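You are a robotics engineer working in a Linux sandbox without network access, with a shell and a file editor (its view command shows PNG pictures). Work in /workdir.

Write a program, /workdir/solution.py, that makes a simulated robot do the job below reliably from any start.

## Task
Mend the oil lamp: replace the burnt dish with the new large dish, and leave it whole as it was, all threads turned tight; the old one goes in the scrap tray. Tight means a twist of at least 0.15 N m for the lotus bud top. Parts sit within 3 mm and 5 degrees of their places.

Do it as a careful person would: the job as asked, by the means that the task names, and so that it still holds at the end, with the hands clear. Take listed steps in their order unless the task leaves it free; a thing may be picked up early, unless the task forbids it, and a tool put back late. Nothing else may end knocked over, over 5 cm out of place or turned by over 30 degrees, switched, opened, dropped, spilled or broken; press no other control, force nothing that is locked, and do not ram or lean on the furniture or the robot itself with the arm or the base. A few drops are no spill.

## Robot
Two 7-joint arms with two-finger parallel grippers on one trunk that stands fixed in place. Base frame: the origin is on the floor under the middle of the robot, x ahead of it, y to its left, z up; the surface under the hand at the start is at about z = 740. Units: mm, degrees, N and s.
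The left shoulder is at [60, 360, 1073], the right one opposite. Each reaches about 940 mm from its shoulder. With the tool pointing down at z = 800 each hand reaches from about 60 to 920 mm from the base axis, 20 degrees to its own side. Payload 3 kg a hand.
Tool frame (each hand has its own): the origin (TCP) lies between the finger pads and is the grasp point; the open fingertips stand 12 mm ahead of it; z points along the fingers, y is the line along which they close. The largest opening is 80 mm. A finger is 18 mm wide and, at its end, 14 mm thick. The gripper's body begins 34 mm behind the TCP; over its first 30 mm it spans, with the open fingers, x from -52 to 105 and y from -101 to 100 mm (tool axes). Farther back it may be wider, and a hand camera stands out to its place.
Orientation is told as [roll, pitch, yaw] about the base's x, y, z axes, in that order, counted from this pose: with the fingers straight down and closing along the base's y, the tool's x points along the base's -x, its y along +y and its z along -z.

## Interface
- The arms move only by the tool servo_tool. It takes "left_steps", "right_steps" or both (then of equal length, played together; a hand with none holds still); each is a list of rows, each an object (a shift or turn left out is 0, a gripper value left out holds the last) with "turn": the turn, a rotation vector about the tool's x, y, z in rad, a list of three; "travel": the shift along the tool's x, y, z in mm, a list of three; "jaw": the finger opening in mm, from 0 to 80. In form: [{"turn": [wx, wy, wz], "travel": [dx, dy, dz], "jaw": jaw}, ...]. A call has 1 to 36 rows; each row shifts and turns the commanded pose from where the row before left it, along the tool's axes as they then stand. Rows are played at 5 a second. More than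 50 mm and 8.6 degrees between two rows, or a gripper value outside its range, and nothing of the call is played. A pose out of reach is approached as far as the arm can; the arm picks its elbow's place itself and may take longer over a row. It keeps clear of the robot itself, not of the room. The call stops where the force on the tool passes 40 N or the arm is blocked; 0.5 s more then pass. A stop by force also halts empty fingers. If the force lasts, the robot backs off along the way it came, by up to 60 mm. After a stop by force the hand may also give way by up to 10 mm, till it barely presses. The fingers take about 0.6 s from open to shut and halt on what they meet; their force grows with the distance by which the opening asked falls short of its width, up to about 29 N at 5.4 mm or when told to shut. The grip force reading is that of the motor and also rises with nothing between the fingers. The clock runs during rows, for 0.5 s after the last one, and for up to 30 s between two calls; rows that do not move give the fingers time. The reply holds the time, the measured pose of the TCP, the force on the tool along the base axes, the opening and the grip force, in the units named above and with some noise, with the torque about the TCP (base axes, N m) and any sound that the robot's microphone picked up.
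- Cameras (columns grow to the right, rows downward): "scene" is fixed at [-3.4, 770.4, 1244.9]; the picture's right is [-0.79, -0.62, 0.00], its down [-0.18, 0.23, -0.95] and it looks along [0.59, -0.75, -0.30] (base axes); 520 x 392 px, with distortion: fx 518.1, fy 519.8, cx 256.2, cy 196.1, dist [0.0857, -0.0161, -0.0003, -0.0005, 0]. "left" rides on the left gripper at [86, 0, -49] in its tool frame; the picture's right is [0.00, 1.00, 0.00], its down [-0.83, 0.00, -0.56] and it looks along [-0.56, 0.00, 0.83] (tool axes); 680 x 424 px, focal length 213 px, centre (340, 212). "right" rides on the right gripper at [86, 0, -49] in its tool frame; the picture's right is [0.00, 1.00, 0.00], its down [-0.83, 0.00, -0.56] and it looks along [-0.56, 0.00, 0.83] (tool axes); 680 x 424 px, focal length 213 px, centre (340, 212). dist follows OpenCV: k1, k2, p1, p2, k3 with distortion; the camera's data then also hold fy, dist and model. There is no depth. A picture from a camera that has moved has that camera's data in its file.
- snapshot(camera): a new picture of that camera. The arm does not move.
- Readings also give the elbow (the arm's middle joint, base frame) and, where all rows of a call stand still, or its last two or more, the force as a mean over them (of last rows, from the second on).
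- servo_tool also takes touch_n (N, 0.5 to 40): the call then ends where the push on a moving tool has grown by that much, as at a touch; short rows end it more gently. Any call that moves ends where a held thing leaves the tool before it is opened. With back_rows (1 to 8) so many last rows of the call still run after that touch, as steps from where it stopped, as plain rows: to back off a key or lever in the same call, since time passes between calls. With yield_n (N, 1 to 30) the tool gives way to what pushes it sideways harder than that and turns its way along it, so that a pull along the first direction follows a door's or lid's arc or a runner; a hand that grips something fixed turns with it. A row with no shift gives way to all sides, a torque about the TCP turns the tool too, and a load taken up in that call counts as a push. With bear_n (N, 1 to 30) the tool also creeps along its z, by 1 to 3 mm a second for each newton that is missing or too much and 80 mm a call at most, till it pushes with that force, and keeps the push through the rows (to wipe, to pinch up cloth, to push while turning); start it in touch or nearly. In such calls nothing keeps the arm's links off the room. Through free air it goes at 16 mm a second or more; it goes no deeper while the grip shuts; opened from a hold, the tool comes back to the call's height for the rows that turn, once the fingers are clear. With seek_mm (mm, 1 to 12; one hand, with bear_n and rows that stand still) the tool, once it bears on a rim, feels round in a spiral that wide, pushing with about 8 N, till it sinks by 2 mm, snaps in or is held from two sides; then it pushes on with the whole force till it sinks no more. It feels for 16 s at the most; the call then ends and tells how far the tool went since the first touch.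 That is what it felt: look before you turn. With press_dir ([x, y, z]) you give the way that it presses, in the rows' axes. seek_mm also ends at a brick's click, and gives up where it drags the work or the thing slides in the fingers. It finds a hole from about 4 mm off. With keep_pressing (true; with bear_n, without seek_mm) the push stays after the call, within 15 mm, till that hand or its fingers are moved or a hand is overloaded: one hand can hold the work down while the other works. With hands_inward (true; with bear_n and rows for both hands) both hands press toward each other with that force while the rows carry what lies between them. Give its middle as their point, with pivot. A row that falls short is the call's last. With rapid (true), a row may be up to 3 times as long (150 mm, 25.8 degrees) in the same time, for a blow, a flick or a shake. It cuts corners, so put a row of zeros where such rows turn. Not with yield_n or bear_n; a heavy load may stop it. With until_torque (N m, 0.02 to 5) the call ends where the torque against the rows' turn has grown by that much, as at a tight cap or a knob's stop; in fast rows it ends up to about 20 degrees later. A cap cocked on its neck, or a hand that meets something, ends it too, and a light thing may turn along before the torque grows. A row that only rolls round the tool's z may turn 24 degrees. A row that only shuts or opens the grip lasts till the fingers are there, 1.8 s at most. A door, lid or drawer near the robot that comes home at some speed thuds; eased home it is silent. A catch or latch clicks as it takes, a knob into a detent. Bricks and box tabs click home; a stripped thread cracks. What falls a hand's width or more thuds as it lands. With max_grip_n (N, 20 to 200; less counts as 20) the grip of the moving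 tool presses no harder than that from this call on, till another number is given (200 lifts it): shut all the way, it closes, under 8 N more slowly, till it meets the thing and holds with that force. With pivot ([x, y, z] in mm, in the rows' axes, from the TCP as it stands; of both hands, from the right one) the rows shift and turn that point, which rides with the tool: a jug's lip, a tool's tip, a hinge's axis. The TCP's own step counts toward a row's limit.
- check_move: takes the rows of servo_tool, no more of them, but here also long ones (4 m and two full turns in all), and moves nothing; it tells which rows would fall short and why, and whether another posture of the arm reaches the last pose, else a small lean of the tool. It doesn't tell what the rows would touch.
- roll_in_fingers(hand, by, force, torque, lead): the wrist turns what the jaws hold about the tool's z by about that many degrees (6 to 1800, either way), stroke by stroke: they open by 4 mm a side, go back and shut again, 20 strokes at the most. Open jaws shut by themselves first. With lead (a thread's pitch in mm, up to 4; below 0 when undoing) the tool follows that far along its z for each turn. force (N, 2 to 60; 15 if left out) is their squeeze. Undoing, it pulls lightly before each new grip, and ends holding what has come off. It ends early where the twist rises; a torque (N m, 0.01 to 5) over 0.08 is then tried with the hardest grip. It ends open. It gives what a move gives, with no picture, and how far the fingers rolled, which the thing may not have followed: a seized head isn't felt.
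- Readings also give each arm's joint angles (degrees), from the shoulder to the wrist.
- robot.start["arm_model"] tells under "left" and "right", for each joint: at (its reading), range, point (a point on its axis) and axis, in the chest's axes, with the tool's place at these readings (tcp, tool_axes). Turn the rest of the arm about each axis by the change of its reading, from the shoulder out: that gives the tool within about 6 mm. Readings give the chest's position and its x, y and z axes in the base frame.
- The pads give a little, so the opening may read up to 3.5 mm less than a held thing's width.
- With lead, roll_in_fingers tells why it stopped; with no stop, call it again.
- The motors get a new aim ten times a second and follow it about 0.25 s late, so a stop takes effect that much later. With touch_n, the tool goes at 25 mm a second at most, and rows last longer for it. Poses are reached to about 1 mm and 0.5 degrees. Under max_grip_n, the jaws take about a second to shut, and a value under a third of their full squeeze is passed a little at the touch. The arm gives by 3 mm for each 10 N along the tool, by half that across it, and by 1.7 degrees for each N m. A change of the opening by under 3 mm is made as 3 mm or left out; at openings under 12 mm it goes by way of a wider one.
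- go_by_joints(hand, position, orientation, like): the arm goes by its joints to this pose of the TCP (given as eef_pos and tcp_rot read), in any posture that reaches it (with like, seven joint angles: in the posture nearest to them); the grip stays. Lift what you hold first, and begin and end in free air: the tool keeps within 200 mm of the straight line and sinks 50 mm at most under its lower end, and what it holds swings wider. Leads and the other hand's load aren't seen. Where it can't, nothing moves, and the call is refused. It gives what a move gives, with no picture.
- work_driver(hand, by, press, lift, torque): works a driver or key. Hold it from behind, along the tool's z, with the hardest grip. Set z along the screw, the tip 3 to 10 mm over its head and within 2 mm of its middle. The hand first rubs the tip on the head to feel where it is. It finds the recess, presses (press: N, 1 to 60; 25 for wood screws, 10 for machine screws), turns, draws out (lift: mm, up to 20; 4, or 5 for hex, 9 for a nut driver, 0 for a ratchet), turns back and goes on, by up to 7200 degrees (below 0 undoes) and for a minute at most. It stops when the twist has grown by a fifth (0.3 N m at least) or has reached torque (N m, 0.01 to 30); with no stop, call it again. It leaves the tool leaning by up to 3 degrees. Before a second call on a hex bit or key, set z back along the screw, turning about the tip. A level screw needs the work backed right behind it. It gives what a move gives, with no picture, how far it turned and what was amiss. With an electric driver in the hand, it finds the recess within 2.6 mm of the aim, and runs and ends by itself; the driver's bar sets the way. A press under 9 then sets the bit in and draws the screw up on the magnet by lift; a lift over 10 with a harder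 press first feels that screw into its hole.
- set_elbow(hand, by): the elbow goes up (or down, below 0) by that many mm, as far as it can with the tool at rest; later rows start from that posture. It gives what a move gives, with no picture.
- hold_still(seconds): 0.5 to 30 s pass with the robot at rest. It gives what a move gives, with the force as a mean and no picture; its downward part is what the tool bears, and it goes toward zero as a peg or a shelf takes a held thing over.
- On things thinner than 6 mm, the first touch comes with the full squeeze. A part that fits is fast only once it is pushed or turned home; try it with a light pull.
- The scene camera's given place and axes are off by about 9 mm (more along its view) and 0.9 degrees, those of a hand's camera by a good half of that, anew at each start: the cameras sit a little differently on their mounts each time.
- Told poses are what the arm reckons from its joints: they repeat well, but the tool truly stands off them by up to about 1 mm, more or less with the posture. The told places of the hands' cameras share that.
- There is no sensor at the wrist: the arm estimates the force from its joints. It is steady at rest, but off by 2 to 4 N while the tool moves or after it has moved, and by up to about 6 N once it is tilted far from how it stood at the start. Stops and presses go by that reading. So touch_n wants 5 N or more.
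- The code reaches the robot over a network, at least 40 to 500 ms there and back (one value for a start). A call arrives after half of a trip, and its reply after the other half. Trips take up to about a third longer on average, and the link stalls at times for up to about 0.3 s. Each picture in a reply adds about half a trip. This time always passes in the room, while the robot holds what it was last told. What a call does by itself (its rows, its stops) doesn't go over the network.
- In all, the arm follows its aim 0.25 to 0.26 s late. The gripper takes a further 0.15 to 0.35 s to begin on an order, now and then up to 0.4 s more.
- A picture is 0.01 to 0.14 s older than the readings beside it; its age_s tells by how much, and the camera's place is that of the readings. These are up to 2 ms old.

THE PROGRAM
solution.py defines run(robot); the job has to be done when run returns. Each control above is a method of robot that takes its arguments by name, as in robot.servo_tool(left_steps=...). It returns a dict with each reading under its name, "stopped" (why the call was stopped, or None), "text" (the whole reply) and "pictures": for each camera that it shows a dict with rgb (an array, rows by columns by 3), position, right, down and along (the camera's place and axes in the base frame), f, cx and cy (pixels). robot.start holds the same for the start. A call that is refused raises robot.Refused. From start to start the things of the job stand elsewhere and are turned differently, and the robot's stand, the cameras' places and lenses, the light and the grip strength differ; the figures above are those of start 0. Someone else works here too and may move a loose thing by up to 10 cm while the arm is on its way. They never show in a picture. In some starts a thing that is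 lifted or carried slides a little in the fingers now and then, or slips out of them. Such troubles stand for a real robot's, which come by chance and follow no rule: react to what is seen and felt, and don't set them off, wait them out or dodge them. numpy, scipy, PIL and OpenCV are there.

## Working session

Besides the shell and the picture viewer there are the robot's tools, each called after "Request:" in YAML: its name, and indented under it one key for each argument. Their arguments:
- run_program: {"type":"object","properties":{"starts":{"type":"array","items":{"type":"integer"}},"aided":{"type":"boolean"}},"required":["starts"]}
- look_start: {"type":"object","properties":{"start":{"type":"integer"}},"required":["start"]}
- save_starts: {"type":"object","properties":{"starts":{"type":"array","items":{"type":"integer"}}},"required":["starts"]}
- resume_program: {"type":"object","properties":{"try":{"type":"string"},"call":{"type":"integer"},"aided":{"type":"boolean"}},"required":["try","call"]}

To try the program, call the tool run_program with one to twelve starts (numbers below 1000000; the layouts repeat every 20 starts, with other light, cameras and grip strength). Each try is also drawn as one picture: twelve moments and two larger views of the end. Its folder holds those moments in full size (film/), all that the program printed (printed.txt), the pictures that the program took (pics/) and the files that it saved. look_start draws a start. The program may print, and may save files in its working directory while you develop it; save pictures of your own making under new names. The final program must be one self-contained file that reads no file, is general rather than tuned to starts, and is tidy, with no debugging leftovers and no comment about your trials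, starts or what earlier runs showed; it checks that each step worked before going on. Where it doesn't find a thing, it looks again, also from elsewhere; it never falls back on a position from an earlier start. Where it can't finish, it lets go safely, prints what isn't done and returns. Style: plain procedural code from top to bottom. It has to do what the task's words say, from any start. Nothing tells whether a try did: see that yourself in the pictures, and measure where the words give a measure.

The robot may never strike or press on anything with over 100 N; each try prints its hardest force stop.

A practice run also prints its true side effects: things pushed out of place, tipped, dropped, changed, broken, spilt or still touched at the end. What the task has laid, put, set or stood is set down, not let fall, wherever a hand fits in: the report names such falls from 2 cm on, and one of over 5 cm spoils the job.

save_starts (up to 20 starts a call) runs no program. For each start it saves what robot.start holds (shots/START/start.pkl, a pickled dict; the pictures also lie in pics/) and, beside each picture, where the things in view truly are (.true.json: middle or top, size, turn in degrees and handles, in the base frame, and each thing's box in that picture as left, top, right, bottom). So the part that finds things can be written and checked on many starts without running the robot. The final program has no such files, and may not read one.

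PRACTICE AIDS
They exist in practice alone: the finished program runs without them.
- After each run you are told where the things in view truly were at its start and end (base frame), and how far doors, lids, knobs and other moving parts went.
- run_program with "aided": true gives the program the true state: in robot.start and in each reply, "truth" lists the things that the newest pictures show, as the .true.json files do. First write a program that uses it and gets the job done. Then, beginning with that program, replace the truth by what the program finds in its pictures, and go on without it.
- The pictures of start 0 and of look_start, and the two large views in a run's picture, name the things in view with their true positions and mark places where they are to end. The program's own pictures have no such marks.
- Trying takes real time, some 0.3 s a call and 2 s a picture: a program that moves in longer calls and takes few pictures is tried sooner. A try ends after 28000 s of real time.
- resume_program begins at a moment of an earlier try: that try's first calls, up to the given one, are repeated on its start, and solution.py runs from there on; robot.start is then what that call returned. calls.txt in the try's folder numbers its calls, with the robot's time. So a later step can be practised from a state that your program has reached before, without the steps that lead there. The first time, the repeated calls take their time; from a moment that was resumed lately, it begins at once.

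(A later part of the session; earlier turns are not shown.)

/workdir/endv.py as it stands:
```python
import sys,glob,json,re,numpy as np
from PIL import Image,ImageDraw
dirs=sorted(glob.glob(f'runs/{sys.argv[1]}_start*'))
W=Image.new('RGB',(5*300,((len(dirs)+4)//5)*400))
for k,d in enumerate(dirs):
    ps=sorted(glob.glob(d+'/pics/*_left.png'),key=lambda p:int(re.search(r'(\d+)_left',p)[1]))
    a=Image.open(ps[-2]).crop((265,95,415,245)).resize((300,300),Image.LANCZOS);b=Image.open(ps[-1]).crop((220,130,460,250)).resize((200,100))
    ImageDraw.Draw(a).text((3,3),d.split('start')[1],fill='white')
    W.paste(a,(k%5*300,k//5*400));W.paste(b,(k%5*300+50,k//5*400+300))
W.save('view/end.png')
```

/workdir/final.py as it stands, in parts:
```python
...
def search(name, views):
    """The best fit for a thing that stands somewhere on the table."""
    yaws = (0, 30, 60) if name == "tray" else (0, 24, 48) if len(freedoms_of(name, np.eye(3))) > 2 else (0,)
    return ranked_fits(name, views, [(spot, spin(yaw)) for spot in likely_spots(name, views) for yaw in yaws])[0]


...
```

View /workdir/runs/038_start2018/film.png

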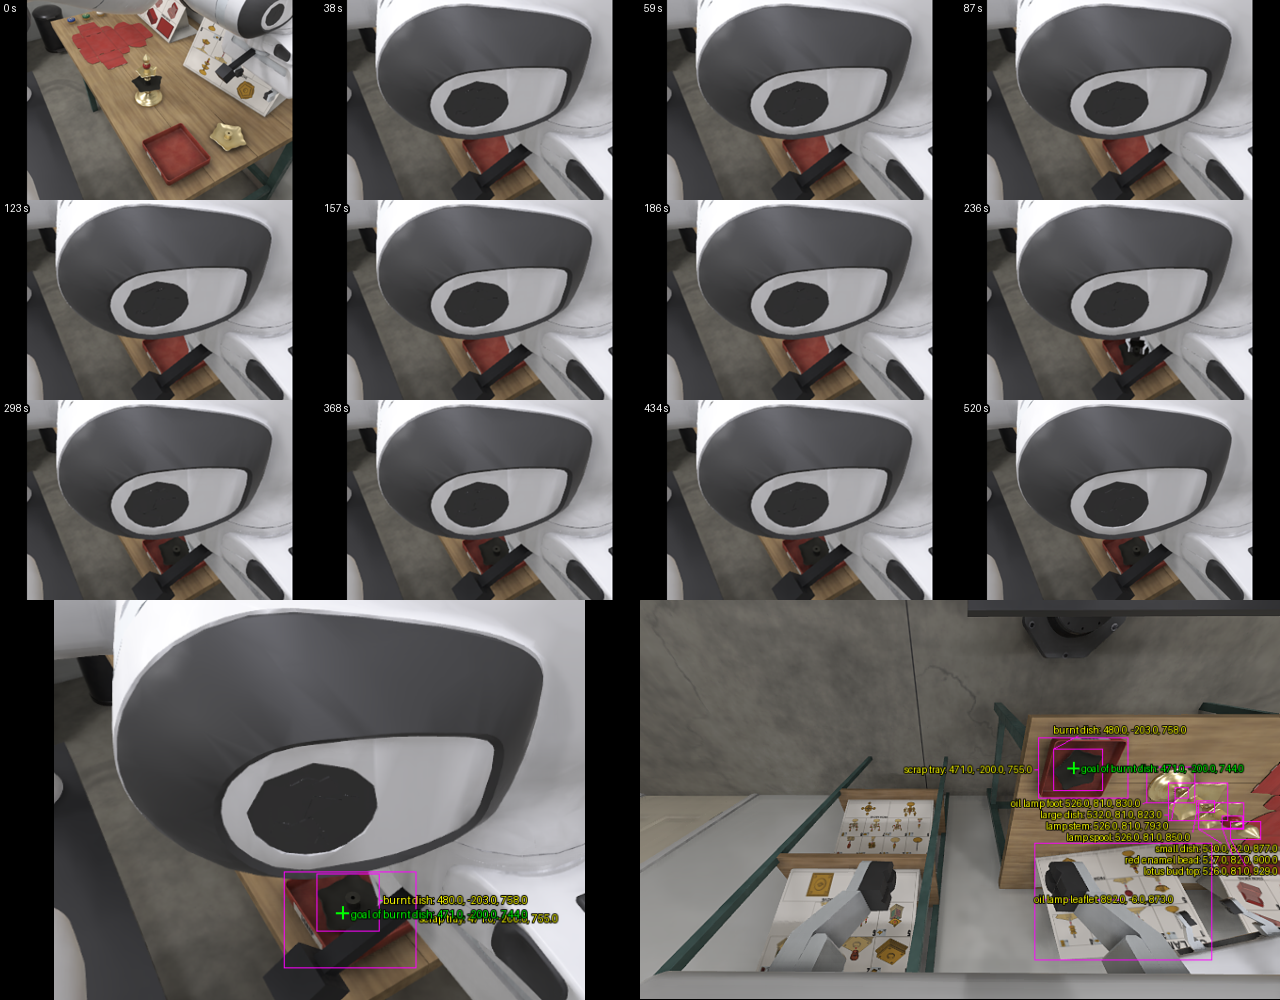

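Request:
run_program:
  starts: [3000,3001,3002,3003,3004,3005,3006,3007,3008,3009]

```text
start 3000: the program ran to its end; ended at 591 s after 313 calls; force stops 0; side effects: none; picture: runs/039_start3000/film.png
truly, at the start (base frame, mm): oil lamp foot middle [542.0, 201.0, 830.0], turned 108.0 degrees; large dish middle [642.0, -61.0, 754.0], turned 103.0 degrees; lamp spool middle [542.0, 201.0, 850.0], turned 108.0 degrees; small dish middle [545.0, 202.0, 877.0], turned 108.0 degrees; red enamel bead middle [542.0, 201.0, 900.0], turned 108.0 degrees; lotus bud top middle [542.0, 201.0, 929.0], turned 108.0 degrees; burnt dish middle [547.0, 203.0, 823.0], turned 108.0 degrees; scrap top [495.0, -29.0, 744.0], turned -5.0 degrees; red gift box right inner wall middle [453.0, 509.0, 741.0], turned to 0.0 degrees (shut 90.0, open 0.0); red gift box right wall top middle [453.0, 540.0, 741.0], turned to 0.0 degrees (shut 90.0, open 0.0); red gift box right back ear middle [535.0, 582.0, 741.0], turned to 0.0 degrees (shut 90.0, open 0.0); red gift box right outer wall middle [453.0, 573.0, 741.0], turned to -0.0 degrees (shut 90.0, open 0.0); red gift box right lid wing middle [618.0, 592.0, 741.0], turned to 0.0 degrees (shut 90.0, open 0.0); red gift box right front ear middle [372.0, 582.0, 741.0], turned to -0.0 degrees (shut 90.0, open 0.0)
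truly, at the end (base frame, mm): oil lamp foot middle [541.0, 201.0, 830.0], turned 108.0 degrees; lamp stem middle [541.0, 201.0, 793.0], turned 108.0 degrees; large dish middle [547.0, 202.0, 823.0], turned 108.0 degrees; lamp spool middle [542.0, 201.0, 850.0], turned 108.0 degrees; small dish middle [545.0, 202.0, 877.0], turned 107.0 degrees; burnt dish middle [502.0, -31.0, 758.0], turned 90.0 degrees; scrap top [494.0, -28.0, 744.0], turned -5.0 degrees; scrap tray middle [494.0, -28.0, 755.0], turned -5.0 degrees; oil lamp leaflet middle [853.0, 144.0, 873.0], turned -95.0 degrees
truly, parts that move: red gift box right inner wall turns from 90 (shut) to 0 (open) degrees: 0 at the start, 0 to 0 on the way, 0 at the end; red gift box right wall top turns from 90 (shut) to 0 (open) degrees: 0 at the start, 0 to 0 on the way, 0 at the end; red gift box right back ear turns from 90 (shut) to 0 (open) degrees: 0 at the start, 0 to 0 on the way, 0 at the end; red gift box right outer wall turns from 90 (shut) to 0 (open) degrees: -0 at the start, -0 to -0 on the way, -0 at the end; red gift box right lid wing turns from 90 (shut) to 0 (open) degrees: 0 at the start, 0 to 0 on the way, 0 at the end; red gift box right front ear turns from 90 (shut) to 0 (open) degrees: -0 at the start, -0 to -0 on the way, -0 at the end; red gift box back wall turns from 90 (shut) to 0 (open) degrees: -0 at the start, -0 to -0 on the way, -0 at the end; red gift box lid turns from 90 (shut) to 0 (open) degrees: -0 at the start, -0 to -0 on the way, -0 at the end
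The top is tight; it bore a twist of 0.23 N m

start 3001: the program ran to its end; ended at 549 s after 315 calls; force stops 0; side effects: none; picture: runs/039_start3001/film.png
truly, at the start (base frame, mm): oil lamp foot middle [523.0, 137.0, 830.0], turned 120.0 degrees; lamp stem middle [523.0, 137.0, 793.0], turned 120.0 degrees; large dish middle [712.0, -83.0, 754.0], turned 105.0 degrees; lamp spool middle [523.0, 137.0, 850.0], turned 120.0 degrees; small dish middle [527.0, 139.0, 877.0], turned 120.0 degrees; red enamel bead middle [523.0, 137.0, 900.0], turned 120.0 degrees; lotus bud top middle [523.0, 137.0, 929.0], turned 120.0 degrees; burnt dish middle [528.0, 140.0, 823.0], turned 120.0 degrees; scrap top [521.0, -100.0, 744.0], turned -90.0 degrees; red gift box right inner wall middle [553.0, 459.0, 741.0], turned to 0.0 degrees (shut 90.0, open 0.0); scrap tray middle [521.0, -100.0, 755.0], turned -90.0 degrees
truly, at the end (base frame, mm): oil lamp foot middle [524.0, 138.0, 830.0], turned 119.0 degrees; lamp stem middle [524.0, 138.0, 793.0], turned 119.0 degrees; large dish middle [529.0, 140.0, 823.0], turned 119.0 degrees; lamp spool middle [524.0, 138.0, 850.0], turned 136.0 degrees; small dish middle [527.0, 140.0, 877.0], turned 119.0 degrees; red enamel bead middle [524.0, 138.0, 900.0], turned 127.0 degrees; lotus bud top middle [524.0, 138.0, 929.0], turned -104.0 degrees; burnt dish middle [523.0, -99.0, 758.0], turned 106.0 degrees; scrap top [521.0, -100.0, 744.0], turned -90.0 degrees; scrap tray middle [521.0, -100.0, 755.0], turned -90.0 degrees; oil lamp leaflet middle [923.0, 4.0, 873.0], turned -87.0 degrees
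truly, parts that move: red gift box right inner wall turns from 90 (shut) to 0 (open) degrees: 0 at the start, 0 to 0 on the way, 0 at the end; red gift box right wall top turns from 90 (shut) to 0 (open) degrees: 0 at the start, 0 to 0 on the way, 0 at the end; red gift box right outer wall turns from 90 (shut) to 0 (open) degrees: -0 at the start, -0 to -0 on the way, -0 at the end; red gift box right front ear turns from 90 (shut) to 0 (open) degrees: -0 at the start, -0 to -0 on the way, -0 at the end; red gift box right back ear turns from 90 (shut) to 0 (open) degrees: 0 at the start, 0 to 0 on the way, 0 at the end; red gift box front wall turns from 90 (shut) to 0 (open) degrees: 0 at the start, 0 to 0 on the way, 0 at the end; red gift box right lid wing turns from 90 (shut) to 0 (open) degrees: 0 at the start, 0 to 0 on the way, 0 at the end; red gift box back wall turns from 90 (shut) to 0 (open) degrees: -0 at the start, -0 to -0 on the way, -0 at the end
The top is tight; it bore a twist of 0.25 N m

start 3002: the program ran to its end; ended at 533 s after 310 calls; force stops 0; side effects: none; picture: runs/039_start3002/film.png
truly, at the start (base frame, mm): oil lamp foot middle [497.0, 92.0, 830.0], turned 113.0 degrees; large dish middle [585.0, -121.0, 754.0], turned 96.0 degrees; lamp spool middle [497.0, 92.0, 850.0], turned 113.0 degrees; small dish middle [500.0, 94.0, 877.0], turned 113.0 degrees; red enamel bead middle [497.0, 92.0, 900.0], turned 113.0 degrees; lotus bud top middle [497.0, 92.0, 929.0], turned 113.0 degrees; burnt dish middle [502.0, 95.0, 823.0], turned 113.0 degrees; scrap top [371.0, -150.0, 744.0], turned -90.0 degrees; red gift box right lid wing middle [569.0, 492.0, 741.0], turned to 0.0 degrees (shut 90.0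, open 0.0); oil lamp leaflet middle [779.0, 13.0, 873.0], turned -86.0 degrees; scrap tray middle [371.0, -150.0, 755.0], turned -90.0 degrees; red gift box right back ear middle [485.0, 481.0, 741.0], turned to 0.0 degrees (shut 90.0, open 0.0); red gift box right inner wall middle [404.0, 408.0, 741.0], turned to 0.0 degrees (shut 90.0, open 0.0); red gift box right wall top middle [404.0, 440.0, 741.0], turned to 0.0 degrees (shut 90.0, open 0.0)
truly, at the end (base frame, mm): oil lamp foot middle [496.0, 91.0, 830.0], turned 112.0 degrees; lamp stem middle [496.0, 92.0, 793.0], turned 112.0 degrees; large dish middle [492.0, 86.0, 823.0], turned -32.0 degrees; lamp spool middle [496.0, 92.0, 850.0], turned 128.0 degrees; small dish middle [499.0, 93.0, 877.0], turned 112.0 degrees; red enamel bead middle [496.0, 91.0, 900.0], turned 112.0 degrees; lotus bud top middle [496.0, 91.0, 929.0], turned -117.0 degrees; burnt dish middle [375.0, -151.0, 758.0], turned 90.0 degrees; scrap top [371.0, -150.0, 744.0], turned -90.0 degrees; scrap tray middle [371.0, -150.0, 755.0], turned -90.0 degrees; oil lamp leaflet middle [779.0, 13.0, 873.0], turned -86.0 degrees
truly, parts that move: red gift box right lid wing turns from 90 (shut) to 0 (open) degrees: 0 at the start, 0 to 0 on the way, 0 at the end; red gift box right back ear turns from 90 (shut) to 0 (open) degrees: 0 at the start, 0 to 0 on the way, 0 at the end; red gift box right inner wall turns from 90 (shut) to 0 (open) degrees: 0 at the start, 0 to 0 on the way, 0 at the end; red gift box right wall top turns from 90 (shut) to 0 (open) degrees: 0 at the start, 0 to 0 on the way, 0 at the end; red gift box right outer wall turns from 90 (shut) to 0 (open) degrees: -0 at the start, -0 to -0 on the way, -0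 at the end; red gift box right front ear turns from 90 (shut) to 0 (open) degrees: -0 at the start, -0 to -0 on the way, -0 at the end; red gift box back wall turns from 90 (shut) to 0 (open) degrees: -0 at the start, -0 to -0 on the way, -0 at the end; red gift box lid turns from 90 (shut) to 0 (open) degrees: -0 at the start, -0 to -0 on the way, -0 at the end
The top is tight; it bore a twist of 0.21 N m

start 3003: the program ran to its end; ended at 622 s after 329 calls; force stops 0; side effects: none; picture: runs/039_start3003/film.png
truly, at the start (base frame, mm): oil lamp foot middle [687.0, 270.0, 830.0], turned 75.0 degrees; lamp stem middle [687.0, 270.0, 793.0], turned 75.0 degrees; large dish middle [718.0, 6.0, 754.0], turned 77.0 degrees; lamp spool middle [687.0, 270.0, 850.0], turned 75.0 degrees; small dish middle [691.0, 269.0, 877.0], turned 75.0 degrees; red enamel bead middle [687.0, 270.0, 900.0], turned 75.0 degrees; lotus bud top middle [687.0, 270.0, 929.0], turned 75.0 degrees; burnt dish middle [693.0, 268.0, 823.0], turned 75.0 degrees; scrap top [521.0, 0.0, 744.0], turned -90.0 degrees; red gift box right inner wall middle [553.0, 559.0, 741.0], turned to 0.0 degrees (shut 90.0, open 0.0); red gift box right wall top middle [553.0, 590.0, 741.0], turned to 0.0 degrees (shut 90.0, open 0.0); scrap tray middle [521.0, 0.0, 755.0], turned -90.0 degrees; red gift box right front ear middle [472.0, 632.0, 741.0], turned to -0.0 degrees (shut 90.0, open 0.0)
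truly, at the end (base frame, mm): oil lamp foot middle [688.0, 270.0, 830.0], turned 74.0 degrees; lamp stem middle [689.0, 270.0, 793.0], turned 74.0 degrees; large dish middle [695.0, 268.0, 823.0], turned 73.0 degrees; lamp spool middle [689.0, 270.0, 850.0], turned 74.0 degrees; small dish middle [692.0, 269.0, 877.0], turned 74.0 degrees; red enamel bead middle [689.0, 271.0, 900.0], turned 80.0 degrees; lotus bud top middle [688.0, 270.0, 929.0], turned -164.0 degrees; burnt dish middle [526.0, -4.0, 758.0], turned 50.0 degrees; scrap top [521.0, 0.0, 744.0], turned -90.0 degrees; scrap tray middle [521.0, 0.0, 755.0], turned -90.0 degrees; oil lamp leaflet middle [936.0, 140.0, 873.0], turned -98.0 degrees
truly, parts that move: red gift box right inner wall turns from 90 (shut) to 0 (open) degrees: 0 at the start, 0 to 0 on the way, 0 at the end; red gift box right wall top turns from 90 (shut) to 0 (open) degrees: 0 at the start, 0 to 0 on the way, 0 at the end; red gift box right front ear turns from 90 (shut) to 0 (open) degrees: -0 at the start, -0 to -0 on the way, -0 at the end; red gift box right back ear turns from 90 (shut) to 0 (open) degrees: 0 at the start, 0 to 0 on the way, 0 at the end; red gift box right lid wing turns from 90 (shut) to 0 (open) degrees: 0 at the start, 0 to 0 on the way, 0 at the end; red gift box right outer wall turns from 90 (shut) to 0 (open) degrees: -0 at the start, -0 to -0 on the way, -0 at the end; red gift box back wall turns from 90 (shut) to 0 (open) degrees: -0 at the start, -0 to -0 on the way, -0 at the end; red gift box lid turns from 90 (shut) to 0 (open) degrees: -0 at the start, -0 to -0 on the way, -0 at the end
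The top is tight; it bore a twist of 0.23 N m

start 3004: the program ran to its end; ended at 511 s after 305 calls; force stops 0; side effects: none; picture: runs/039_start3004/film.png
truly, at the start (base frame, mm): oil lamp foot middle [445.0, 161.0, 830.0], turned 123.0 degrees; lamp stem middle [445.0, 161.0, 793.0], turned 123.0 degrees; large dish middle [596.0, -37.0, 754.0], turned 111.0 degrees; lamp spool middle [445.0, 161.0, 850.0], turned 123.0 degrees; small dish middle [449.0, 164.0, 877.0], turned 123.0 degrees; red enamel bead middle [445.0, 161.0, 900.0], turned 123.0 degrees; lotus bud top middle [445.0, 161.0, 929.0], turned 123.0 degrees; burnt dish middle [450.0, 165.0, 823.0], turned 123.0 degrees; scrap top [371.0, -100.0, 744.0], turned -90.0 degrees; red gift box right inner wall middle [403.0, 459.0, 741.0], turned to 0.0 degrees (shut 90.0, open 0.0); red gift box right wall top middle [403.0, 490.0, 741.0], turned to 0.0 degrees (shut 90.0, open 0.0); red gift box right back ear middle [485.0, 532.0, 741.0], turned to 0.0 degrees (shut 90.0, open 0.0); red gift box right outer wall middle [403.0, 523.0, 741.0], turned to -0.0 degrees (shut 90.0, open 0.0); scrap tray middle [371.0, -100.0, 755.0], turned -90.0 degrees; oil lamp leaflet middle [800.0, 92.0, 873.0], turned -95.0 degrees; red gift box right lid wing middle [568.0, 542.0, 741.0], turned to 0.0 degrees (shut 90.0, open 0.0)
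truly, at the end (base frame, mm): oil lamp foot middle [446.0, 161.0, 830.0], turned 116.0 degrees; lamp stem middle [447.0, 161.0, 793.0], turned 116.0 degrees; large dish middle [452.0, 164.0, 823.0], turned 115.0 degrees; lamp spool middle [447.0, 162.0, 850.0], turned 123.0 degrees; small dish middle [450.0, 163.0, 877.0], turned 116.0 degrees; red enamel bead middle [447.0, 161.0, 900.0], turned 116.0 degrees; lotus bud top middle [446.0, 161.0, 929.0], turned -118.0 degrees; burnt dish middle [380.0, -98.0, 758.0], turned 106.0 degrees; scrap top [371.0, -100.0, 744.0], turned -90.0 degrees; scrap tray middle [371.0, -100.0, 755.0], turned -90.0 degrees; oil lamp leaflet middle [800.0, 92.0, 873.0], turned -95.0 degrees
truly, parts that move: red gift box right inner wall turns from 90 (shut) to 0 (open) degrees: 0 at the start, 0 to 0 on the way, 0 at the end; red gift box right wall top turns from 90 (shut) to 0 (open) degrees: 0 at the start, 0 to 0 on the way, 0 at the end; red gift box right back ear turns from 90 (shut) to 0 (open) degrees: 0 at the start, 0 to 0 on the way, 0 at the end; red gift box right outer wall turns from 90 (shut) to 0 (open) degrees: -0 at the start, -0 to -0 on the way, -0 at the end; red gift box right lid wing turns from 90 (shut) to 0 (open) degrees: 0 at the start, 0 to 0 on the way, 0 at the end; red gift box right front ear turns from 90 (shut) to 0 (open) degrees: -0 at the start, -0 to -0 on the way, -0 at the end; red gift box back wall turns from 90 (shut) to 0 (open) degrees: -0 at the start, -0 to -0 on the way, -0 at the end; red gift box lid turns from 90 (shut) to 0 (open) degrees: -0 at the start, -0 to -0 on the way, -0 at the end
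The top is tight; it bore a twist of 0.23 N m

start 3005: the program ran to its end; ended at 497 s after 294 calls; force stops 0; side effects: none; picture: runs/039_start3005/film.png
truly, at the start (base frame, mm): oil lamp foot middle [604.0, 209.0, 830.0], turned 72.0 degrees; lamp stem middle [604.0, 209.0, 793.0], turned 72.0 degrees; large dish middle [577.0, -20.0, 754.0], turned 90.0 degrees; lamp spool middle [604.0, 209.0, 850.0], turned 72.0 degrees; small dish middle [607.0, 207.0, 877.0], turned 72.0 degrees; red enamel bead middle [604.0, 209.0, 900.0], turned 72.0 degrees; lotus bud top middle [604.0, 209.0, 929.0], turned 72.0 degrees; burnt dish middle [609.0, 207.0, 823.0], turned 72.0 degrees; scrap top [421.0, -100.0, 744.0], turned -90.0 degrees; oil lamp leaflet middle [850.0, 64.0, 873.0], turned -86.0 degrees; red gift box right inner wall middle [454.0, 458.0, 741.0], turned to 0.0 degrees (shut 90.0, open 0.0); red gift box right wall top middle [454.0, 490.0, 741.0], turned to 0.0 degrees (shut 90.0, open 0.0); red gift box right back ear middle [535.0, 531.0, 741.0], turned to 0.0 degrees (shut 90.0, open 0.0); red gift box right outer wall middle [454.0, 522.0, 741.0], turned to -0.0 degrees (shut 90.0, open 0.0); red gift box right lid wing middle [619.0, 542.0, 741.0], turned to 0.0 degrees (shut 90.0, open 0.0)
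truly, at the end (base frame, mm): oil lamp foot middle [604.0, 208.0, 830.0], turned 68.0 degrees; lamp stem middle [604.0, 207.0, 793.0], turned 68.0 degrees; large dish middle [608.0, 212.0, 823.0], turned 139.0 degrees; lamp spool middle [604.0, 208.0, 850.0], turned 76.0 degrees; small dish middle [608.0, 207.0, 877.0], turned 67.0 degrees; red enamel bead middle [604.0, 208.0, 900.0], turned 75.0 degrees; lotus bud top middle [604.0, 208.0, 929.0], turned -172.0 degrees; burnt dish middle [422.0, -105.0, 758.0], turned 42.0 degrees; scrap top [421.0, -100.0, 744.0], turned -90.0 degrees; scrap tray middle [421.0, -100.0, 755.0], turned -90.0 degrees; oil lamp leaflet middle [850.0, 64.0, 873.0], turned -86.0 degrees
truly, parts that move: red gift box right inner wall turns from 90 (shut) to 0 (open) degrees: 0 at the start, 0 to 0 on the way, 0 at the end; red gift box right wall top turns from 90 (shut) to 0 (open) degrees: 0 at the start, 0 to 0 on the way, 0 at the end; red gift box right back ear turns from 90 (shut) to 0 (open) degrees: 0 at the start, 0 to 0 on the way, 0 at the end; red gift box right outer wall turns from 90 (shut) to 0 (open) degrees: -0 at the start, -0 to -0 on the way, -0 at the end; red gift box right lid wing turns from 90 (shut) to 0 (open) degrees: 0 at the start, 0 to 0 on the way, 0 at the end; red gift box right front ear turns from 90 (shut) to 0 (open) degrees: -0 at the start, -0 to -0 on the way, -0 at the end; red gift box back wall turns from 90 (shut) to 0 (open) degrees: -0 at the start, -0 to -0 on the way, -0 at the end; red gift box tuck flap turns from 90 (shut) to 0 (open) degrees: -0 at the start, -0 to -0 on the way, -0 at the end
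The top is tight; it bore a twist of 0.30 N m

start 3006: the program ran to its end; ended at 511 s after 313 calls; force stops 0; side effects: none; picture: runs/039_start3006/film.png
truly, at the start (base frame, mm): oil lamp foot middle [425.0, 102.0, 830.0], turned 124.0 degrees; lamp stem middle [425.0, 102.0, 793.0], turned 124.0 degrees; large dish middle [562.0, -186.0, 754.0], turned 85.0 degrees; lamp spool middle [425.0, 102.0, 850.0], turned 124.0 degrees; small dish middle [429.0, 104.0, 877.0], turned 124.0 degrees; red enamel bead middle [425.0, 102.0, 900.0], turned 124.0 degrees; lotus bud top middle [425.0, 102.0, 929.0], turned 124.0 degrees; burnt dish middle [430.0, 105.0, 823.0], turned 124.0 degrees; scrap top [371.0, -200.0, 744.0], turned -90.0 degrees; oil lamp leaflet middle [770.0, 51.0, 873.0], turned -92.0 degrees; red gift box right lid wing middle [568.0, 442.0, 741.0], turned to 0.0 degrees (shut 90.0, open 0.0)
truly, at the end (base frame, mm): oil lamp foot middle [424.0, 102.0, 830.0], turned 125.0 degrees; lamp stem middle [424.0, 102.0, 793.0], turned 124.0 degrees; large dish middle [418.0, 102.0, 823.0], turned -92.0 degrees; lamp spool middle [425.0, 102.0, 850.0], turned 124.0 degrees; small dish middle [428.0, 103.0, 877.0], turned 124.0 degrees; red enamel bead middle [425.0, 102.0, 900.0], turned 131.0 degrees; lotus bud top middle [424.0, 102.0, 929.0], turned -98.0 degrees; burnt dish middle [381.0, -200.0, 758.0], turned 106.0 degrees; scrap top [371.0, -200.0, 744.0], turned -90.0 degrees; scrap tray middle [371.0, -200.0, 755.0], turned -90.0 degrees; oil lamp leaflet middle [770.0, 51.0, 873.0], turned -92.0 degrees
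truly, parts that move: red gift box right lid wing turns from 90 (shut) to 0 (open) degrees: 0 at the start, 0 to 0 on the way, 0 at the end; red gift box right back ear turns from 90 (shut) to 0 (open) degrees: 0 at the start, 0 to 0 on the way, 0 at the end; red gift box right inner wall turns from 90 (shut) to 0 (open) degrees: 0 at the start, 0 to 0 on the way, 0 at the end; red gift box back wall turns from 90 (shut) to 0 (open) degrees: -0 at the start, -0 to -0 on the way, -0 at the end; red gift box lid turns from 90 (shut) to 0 (open) degrees: -0 at the start, -0 to -0 on the way, -0 at the end; red gift box right wall top turns from 90 (shut) to 0 (open) degrees: 0 at the start, 0 to 0 on the way, 0 at the end; red gift box right outer wall turns from 90 (shut) to 0 (open) degrees: -0 at the start, -0 to -0 on the way, -0 at the end; red gift box right front ear turns from 90 (shut) to 0 (open) degrees: -0 at the start, -0 to -0 on the way, -0 at the end
Mishap: stopped in row 4 (left hand): the held thing left the tool; the commanded pose is now the measured one
The top is tight; it bore a twist of 0.28 N m

start 3007: the program ran to its end; ended at 478 s after 294 calls; force stops 0; side effects: none; picture: runs/039_start3007/film.png
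truly, at the start (base frame, mm): oil lamp foot middle [576.0, 184.0, 830.0], turned 79.0 degrees; large dish middle [579.0, 28.0, 754.0], turned 98.0 degrees; lamp spool middle [576.0, 184.0, 850.0], turned 79.0 degrees; small dish middle [580.0, 183.0, 877.0], turned 79.0 degrees; red enamel bead middle [576.0, 184.0, 900.0], turned 79.0 degrees; lotus bud top middle [576.0, 184.0, 929.0], turned 79.0 degrees; burnt dish middle [582.0, 183.0, 823.0], turned 79.0 degrees; scrap top [371.0, -100.0, 744.0], turned -90.0 degrees; scrap tray middle [371.0, -100.0, 755.0], turned -90.0 degrees; red gift box right inner wall middle [404.0, 458.0, 741.0], turned to 0.0 degrees (shut 90.0, open 0.0); red gift box right wall top middle [404.0, 490.0, 741.0], turned to 0.0 degrees (shut 90.0, open 0.0)
truly, at the end (base frame, mm): oil lamp foot middle [576.0, 184.0, 830.0], turned 79.0 degrees; lamp stem middle [576.0, 184.0, 793.0], turned 79.0 degrees; large dish middle [571.0, 181.0, 823.0], turned -65.0 degrees; lamp spool middle [576.0, 184.0, 850.0], turned 87.0 degrees; small dish middle [580.0, 183.0, 877.0], turned 79.0 degrees; red enamel bead middle [577.0, 184.0, 900.0], turned 79.0 degrees; lotus bud top middle [576.0, 184.0, 929.0], turned -152.0 degrees; burnt dish middle [379.0, -103.0, 758.0], turned 50.0 degrees; scrap top [371.0, -100.0, 744.0], turned -90.0 degrees; scrap tray middle [371.0, -100.0, 755.0], turned -90.0 degrees
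truly, parts that move: red gift box right inner wall turns from 90 (shut) to 0 (open) degrees: 0 at the start, 0 to 0 on the way, 0 at the end; red gift box right wall top turns from 90 (shut) to 0 (open) degrees: 0 at the start, 0 to 0 on the way, 0 at the end; red gift box right back ear turns from 90 (shut) to 0 (open) degrees: 0 at the start, 0 to 0 on the way, 0 at the end; red gift box right lid wing turns from 90 (shut) to 0 (open) degrees: 0 at the start, 0 to 0 on the way, 0 at the end; red gift box right outer wall turns from 90 (shut) to 0 (open) degrees: -0 at the start, -0 to -0 on the way, -0 at the end; red gift box right front ear turns from 90 (shut) to 0 (open) degrees: -0 at the start, -0 to -0 on the way, -0 at the end; red gift box lid turns from 90 (shut) to 0 (open) degrees: -0 at the start, -0 to -0 on the way, -0 at the end; red gift box back wall turns from 90 (shut) to 0 (open) degrees: -0 at the start, -0 to -0 on the way, -0 at the end
The top is tight; it bore a twist of 0.31 N m

start 3008: the program ran to its end; ended at 513 s after 302 calls; force stops 0; side effects: none; picture: runs/039_start3008/film.png
truly, at the start (base frame, mm): oil lamp foot middle [447.0, 199.0, 830.0], turned 106.0 degrees; lamp stem middle [447.0, 199.0, 793.0], turned 106.0 degrees; large dish middle [614.0, -61.0, 754.0], turned 103.0 degrees; lamp spool middle [447.0, 199.0, 850.0], turned 106.0 degrees; small dish middle [451.0, 200.0, 877.0], turned 106.0 degrees; red enamel bead middle [447.0, 199.0, 900.0], turned 106.0 degrees; lotus bud top middle [447.0, 199.0, 929.0], turned 106.0 degrees; burnt dish middle [453.0, 201.0, 823.0], turned 106.0 degrees; scrap top [421.0, -50.0, 744.0], turned -90.0 degrees; red gift box right inner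 wall middle [453.0, 509.0, 741.0], turned to 0.0 degrees (shut 90.0, open 0.0); red gift box right wall top middle [453.0, 540.0, 741.0], turned to 0.0 degrees (shut 90.0, open 0.0); red gift box right back ear middle [535.0, 582.0, 741.0], turned to 0.0 degrees (shut 90.0, open 0.0); red gift box right outer wall middle [453.0, 573.0, 741.0], turned to -0.0 degrees (shut 90.0, open 0.0); red gift box right lid wing middle [618.0, 592.0, 741.0], turned to 0.0 degrees (shut 90.0, open 0.0)
truly, at the end (base frame, mm): oil lamp foot middle [447.0, 199.0, 830.0], turned 105.0 degrees; lamp stem middle [447.0, 200.0, 793.0], turned 105.0 degrees; large dish middle [453.0, 201.0, 823.0], turned 105.0 degrees; lamp spool middle [448.0, 199.0, 850.0], turned 120.0 degrees; small dish middle [451.0, 200.0, 877.0], turned 105.0 degrees; red enamel bead middle [447.0, 199.0, 900.0], turned 113.0 degrees; lotus bud top middle [447.0, 199.0, 929.0], turned -137.0 degrees; burnt dish middle [426.0, -50.0, 758.0], turned 90.0 degrees; scrap top [421.0, -50.0, 744.0], turned -90.0 degrees; scrap tray middle [421.0, -50.0, 755.0], turned -90.0 degrees; oil lamp leaflet middle [838.0, 98.0, 873.0], turned -97.0 degrees
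truly, parts that move: red gift box right inner wall turns from 90 (shut) to 0 (open) degrees: 0 at the start, 0 to 0 on the way, 0 at the end; red gift box right wall top turns from 90 (shut) to 0 (open) degrees: 0 at the start, 0 to 0 on the way, 0 at the end; red gift box right back ear turns from 90 (shut) to 0 (open) degrees: 0 at the start, 0 to 0 on the way, 0 at the end; red gift box right outer wall turns from 90 (shut) to 0 (open) degrees: -0 at the start, -0 to -0 on the way, -0 at the end; red gift box right lid wing turns from 90 (shut) to 0 (open) degrees: 0 at the start, 0 to 0 on the way, 0 at the end; red gift box right front ear turns from 90 (shut) to 0 (open) degrees: -0 at the start, -0 to -0 on the way, -0 at the end; red gift box lid turns from 90 (shut) to 0 (open) degrees: -0 at the start, -0 to -0 on the way, -0 at the end
The top is tight; it bore a twist of 0.24 N m

start 3009: the program ran to its end; ended at 650 s after 317 calls; force stops 0; side effects: none; picture: runs/039_start3009/film.png
truly, at the start (base frame, mm): oil lamp foot middle [375.0, 163.0, 830.0], turned 120.0 degrees; lamp stem middle [375.0, 163.0, 793.0], turned 120.0 degrees; large dish middle [590.0, -114.0, 754.0], turned 89.0 degrees; lamp spool middle [375.0, 163.0, 850.0], turned 120.0 degrees; small dish middle [379.0, 165.0, 877.0], turned 120.0 degrees; red enamel bead middle [375.0, 163.0, 900.0], turned 120.0 degrees; lotus bud top middle [375.0, 163.0, 929.0], turned 120.0 degrees; burnt dish middle [381.0, 166.0, 823.0], turned 120.0 degrees; scrap top [397.0, -163.0, 744.0], turned 110.0 degrees; oil lamp leaflet middle [761.0, -4.0, 873.0], turned -89.0 degrees
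truly, at the end (base frame, mm): oil lamp foot middle [376.0, 164.0, 830.0], turned 118.0 degrees; lamp stem middle [376.0, 165.0, 793.0], turned 118.0 degrees; large dish middle [381.0, 167.0, 823.0], turned 117.0 degrees; lamp spool middle [376.0, 163.0, 850.0], turned 125.0 degrees; small dish middle [379.0, 165.0, 877.0], turned 118.0 degrees; red enamel bead middle [376.0, 164.0, 900.0], turned 116.0 degrees; lotus bud top middle [376.0, 164.0, 929.0], turned -102.0 degrees; burnt dish middle [408.0, -157.0, 758.0], turned 117.0 degrees; scrap top [397.0, -163.0, 744.0], turned 110.0 degrees; scrap tray middle [397.0, -163.0, 755.0], turned 110.0 degrees; oil lamp leaflet middle [761.0, -4.0, 873.0], turned -89.0 degrees
truly, parts that move: red gift box right inner wall turns from 90 (shut) to 0 (open) degrees: 0 at the start, 0 to 0 on the way, 0 at the end; red gift box right back ear turns from 90 (shut) to 0 (open) degrees: 0 at the start, 0 to 0 on the way, 0 at the end; red gift box right wall top turns from 90 (shut) to 0 (open) degrees: 0 at the start, 0 to 0 on the way, 0 at the end; red gift box right lid wing turns from 90 (shut) to 0 (open) degrees: 0 at the start, 0 to 0 on the way, 0 at the end; red gift box right outer wall turns from 90 (shut) to 0 (open) degrees: -0 at the start, -0 to -0 on the way, -0 at the end; red gift box right front ear turns from 90 (shut) to 0 (open) degrees: -0 at the start, -0 to -0 on the way, -0 at the end; red gift box back wall turns from 90 (shut) to 0 (open) degrees: -0 at the start, -0 to -0 on the way, -0 at the end
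The top is tight; it bore a twist of 0.22 N m
```

```bash
cd /workdir && python endv.py 039; python - <<'E'
import glob,re,json
from PIL import Image,ImageDraw
for d in ('runs/038_start2018','runs/039_start3006'):
    ps=sorted(glob.glob(d+'/pics/*_left.png'),key=lambda p:int(re.search(r'(\d+)_left',p)[1]))
    n=len(ps);cols=12
    W=Image.new('RGB',(cols*160,((n+cols-1)//cols)*150))
    for k,p in enumerate(ps):
        a=Image.open(p).crop((200,90,480,352)).resize((160,150),Image.LANCZOS)
        ImageDraw.Draw(a).text((3,3),re.search(r'(\d+)_left',p)[1],fill='cyan')
        W.paste(a,(k%cols*160,k//cols*150))
    W.save('view/seq_'+d[-4:]+'.png');print(n)
E
```

```text
76
76
```

View /workdir/view/end.png

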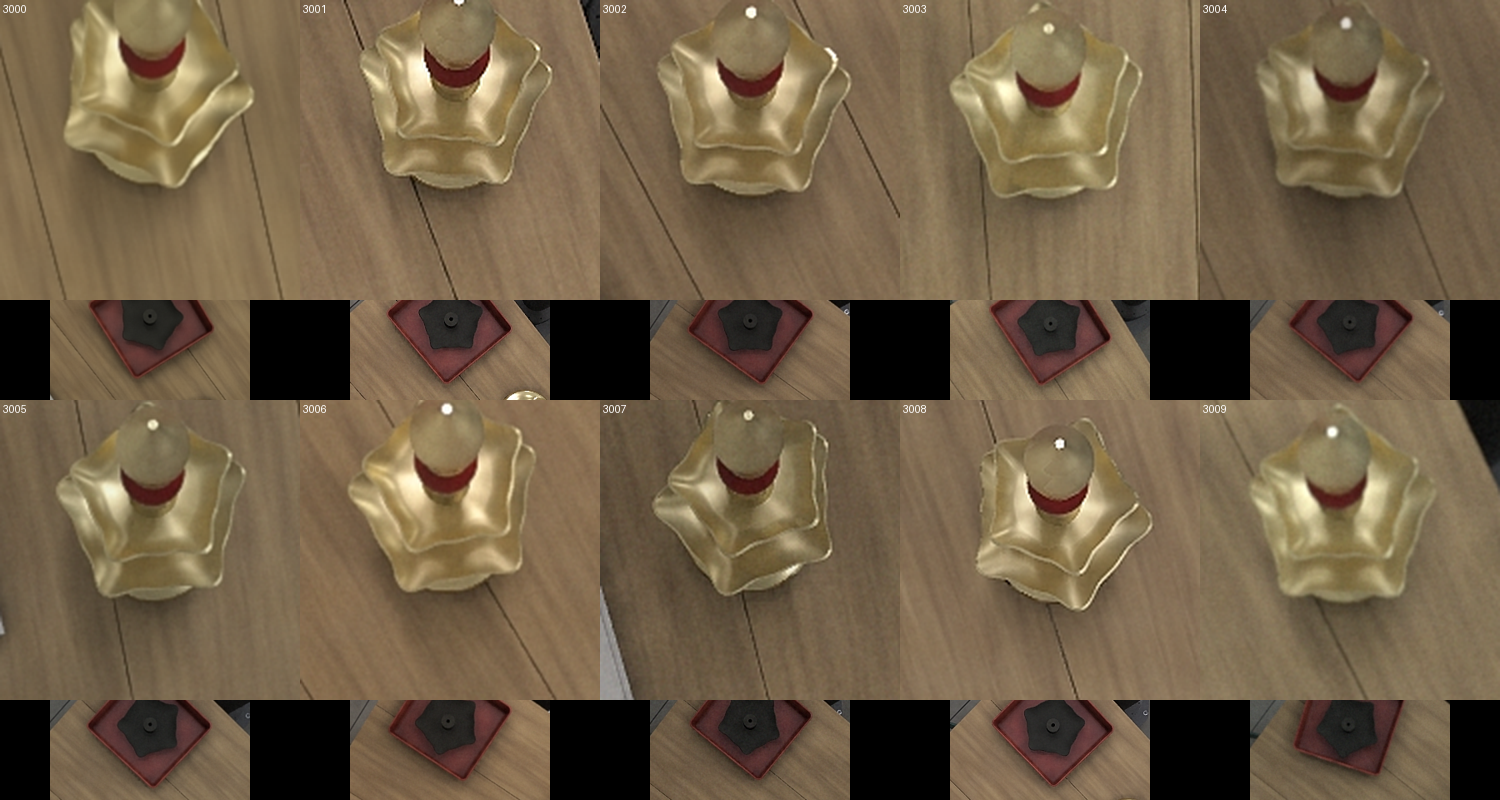

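View /workdir/view/seq_3006.png

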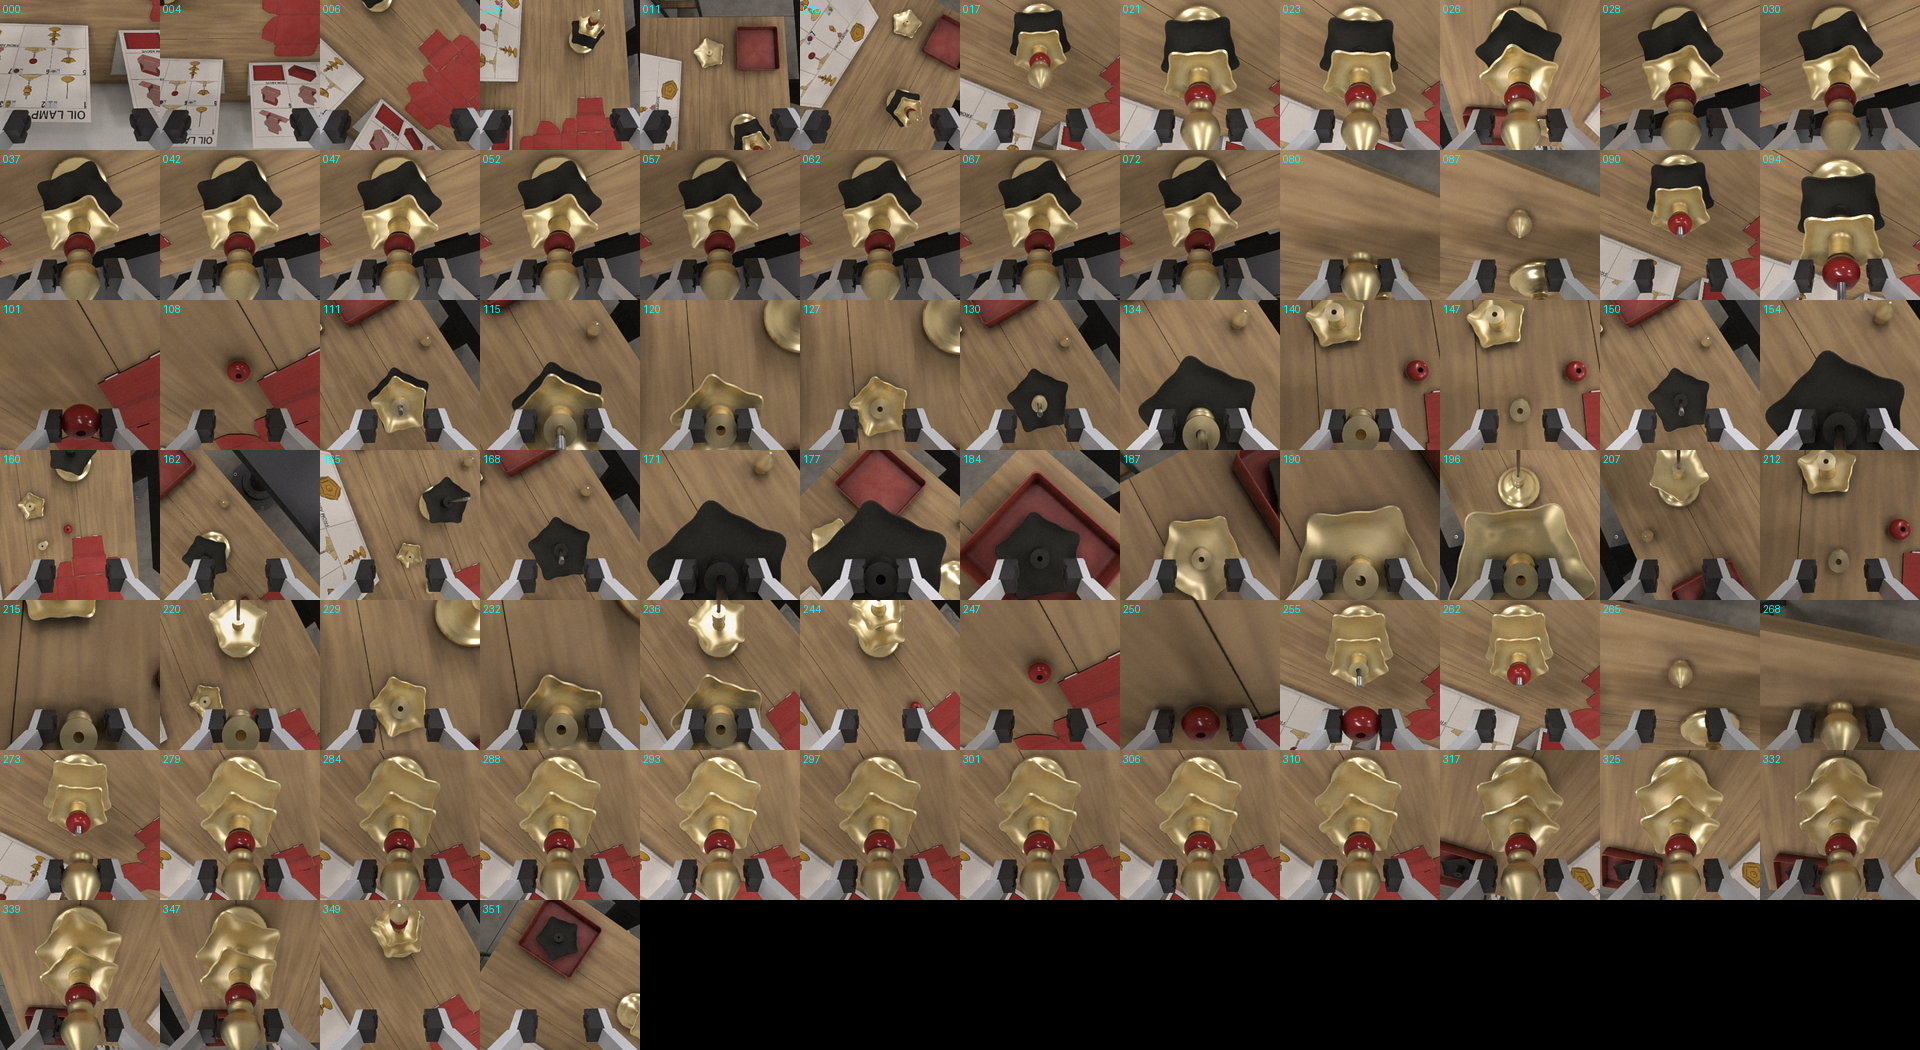

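View /workdir/view/seq_2018.png

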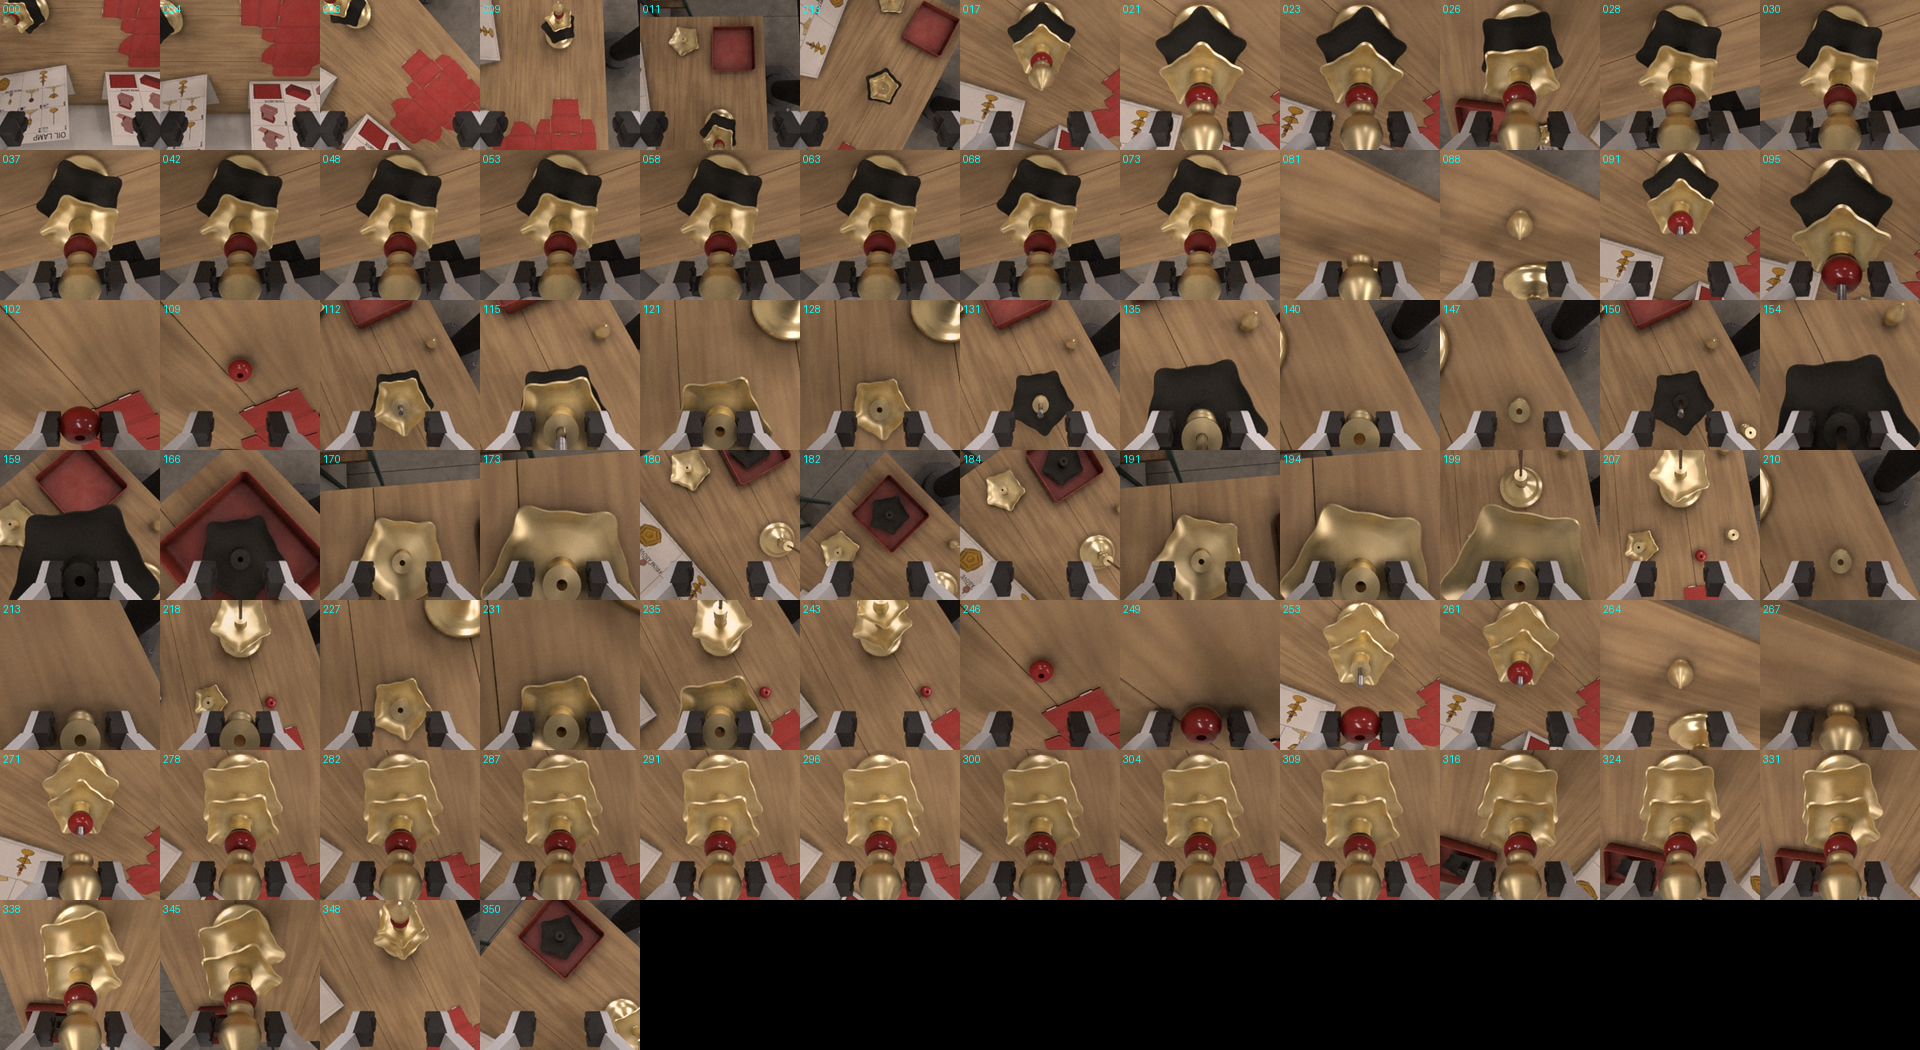

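```bash
cd /workdir && cmp solution.py runs/039_start3009/solution.py && cmp solution.py runs/038_start2010/solution.py && echo "same file as in the tries"; grep -nE "^\s*#|print\(|^import|^from" solution.py | cut -c1-170; grep -niE "truth|trial|debug|todo|start [0-9]|earlier" solution.py; python -m pyflakes solution.py 2>&1 | head
```

```text
same file as in the tries
7:import contextlib
8:import itertools
9:import math
11:import cv2
12:import numpy as np
13:from scipy.optimize import least_squares
14:from scipy.spatial.transform import Rotation as Rot
24:# Shapes: colour class, profile as (height, radius), and a five-lobed rim as (height, radius by harmonics).
44:# Grips: height of the tool over the part's base, width between the pads, lean of the hand.
45:# Leaning lets the rod pass between the gripper's body and its camera.
48:# The tilts at which the small parts can rest, and the leans at which the hand can take a part from the table.
99:# ---------------------------------------------------------------- pictures
221:# ---------------------------------------------------------------- fitting shapes to pictures
441:# ---------------------------------------------------------------- moving the hand
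573:# ---------------------------------------------------------------- choosing poses
671:# ---------------------------------------------------------------- finding things
786:# ---------------------------------------------------------------- taking and laying down
1107:# ---------------------------------------------------------------- the thread
1182:            print(f"The top is tight; it bore a twist of {max(twists):.2f} N m")
1193:# ---------------------------------------------------------------- the job
1245:            print(f"Mishap: {mishap}")
1263:        print(f"Letting go where the hand is: {trouble}")
1269:        print(f"The hand is not clear: {trouble}")
1284:        print(f"Stopped, as {trouble}. Not done: {', '.join(undone) or 'the last look'}.")
python3.13: No module named pyflakes
```

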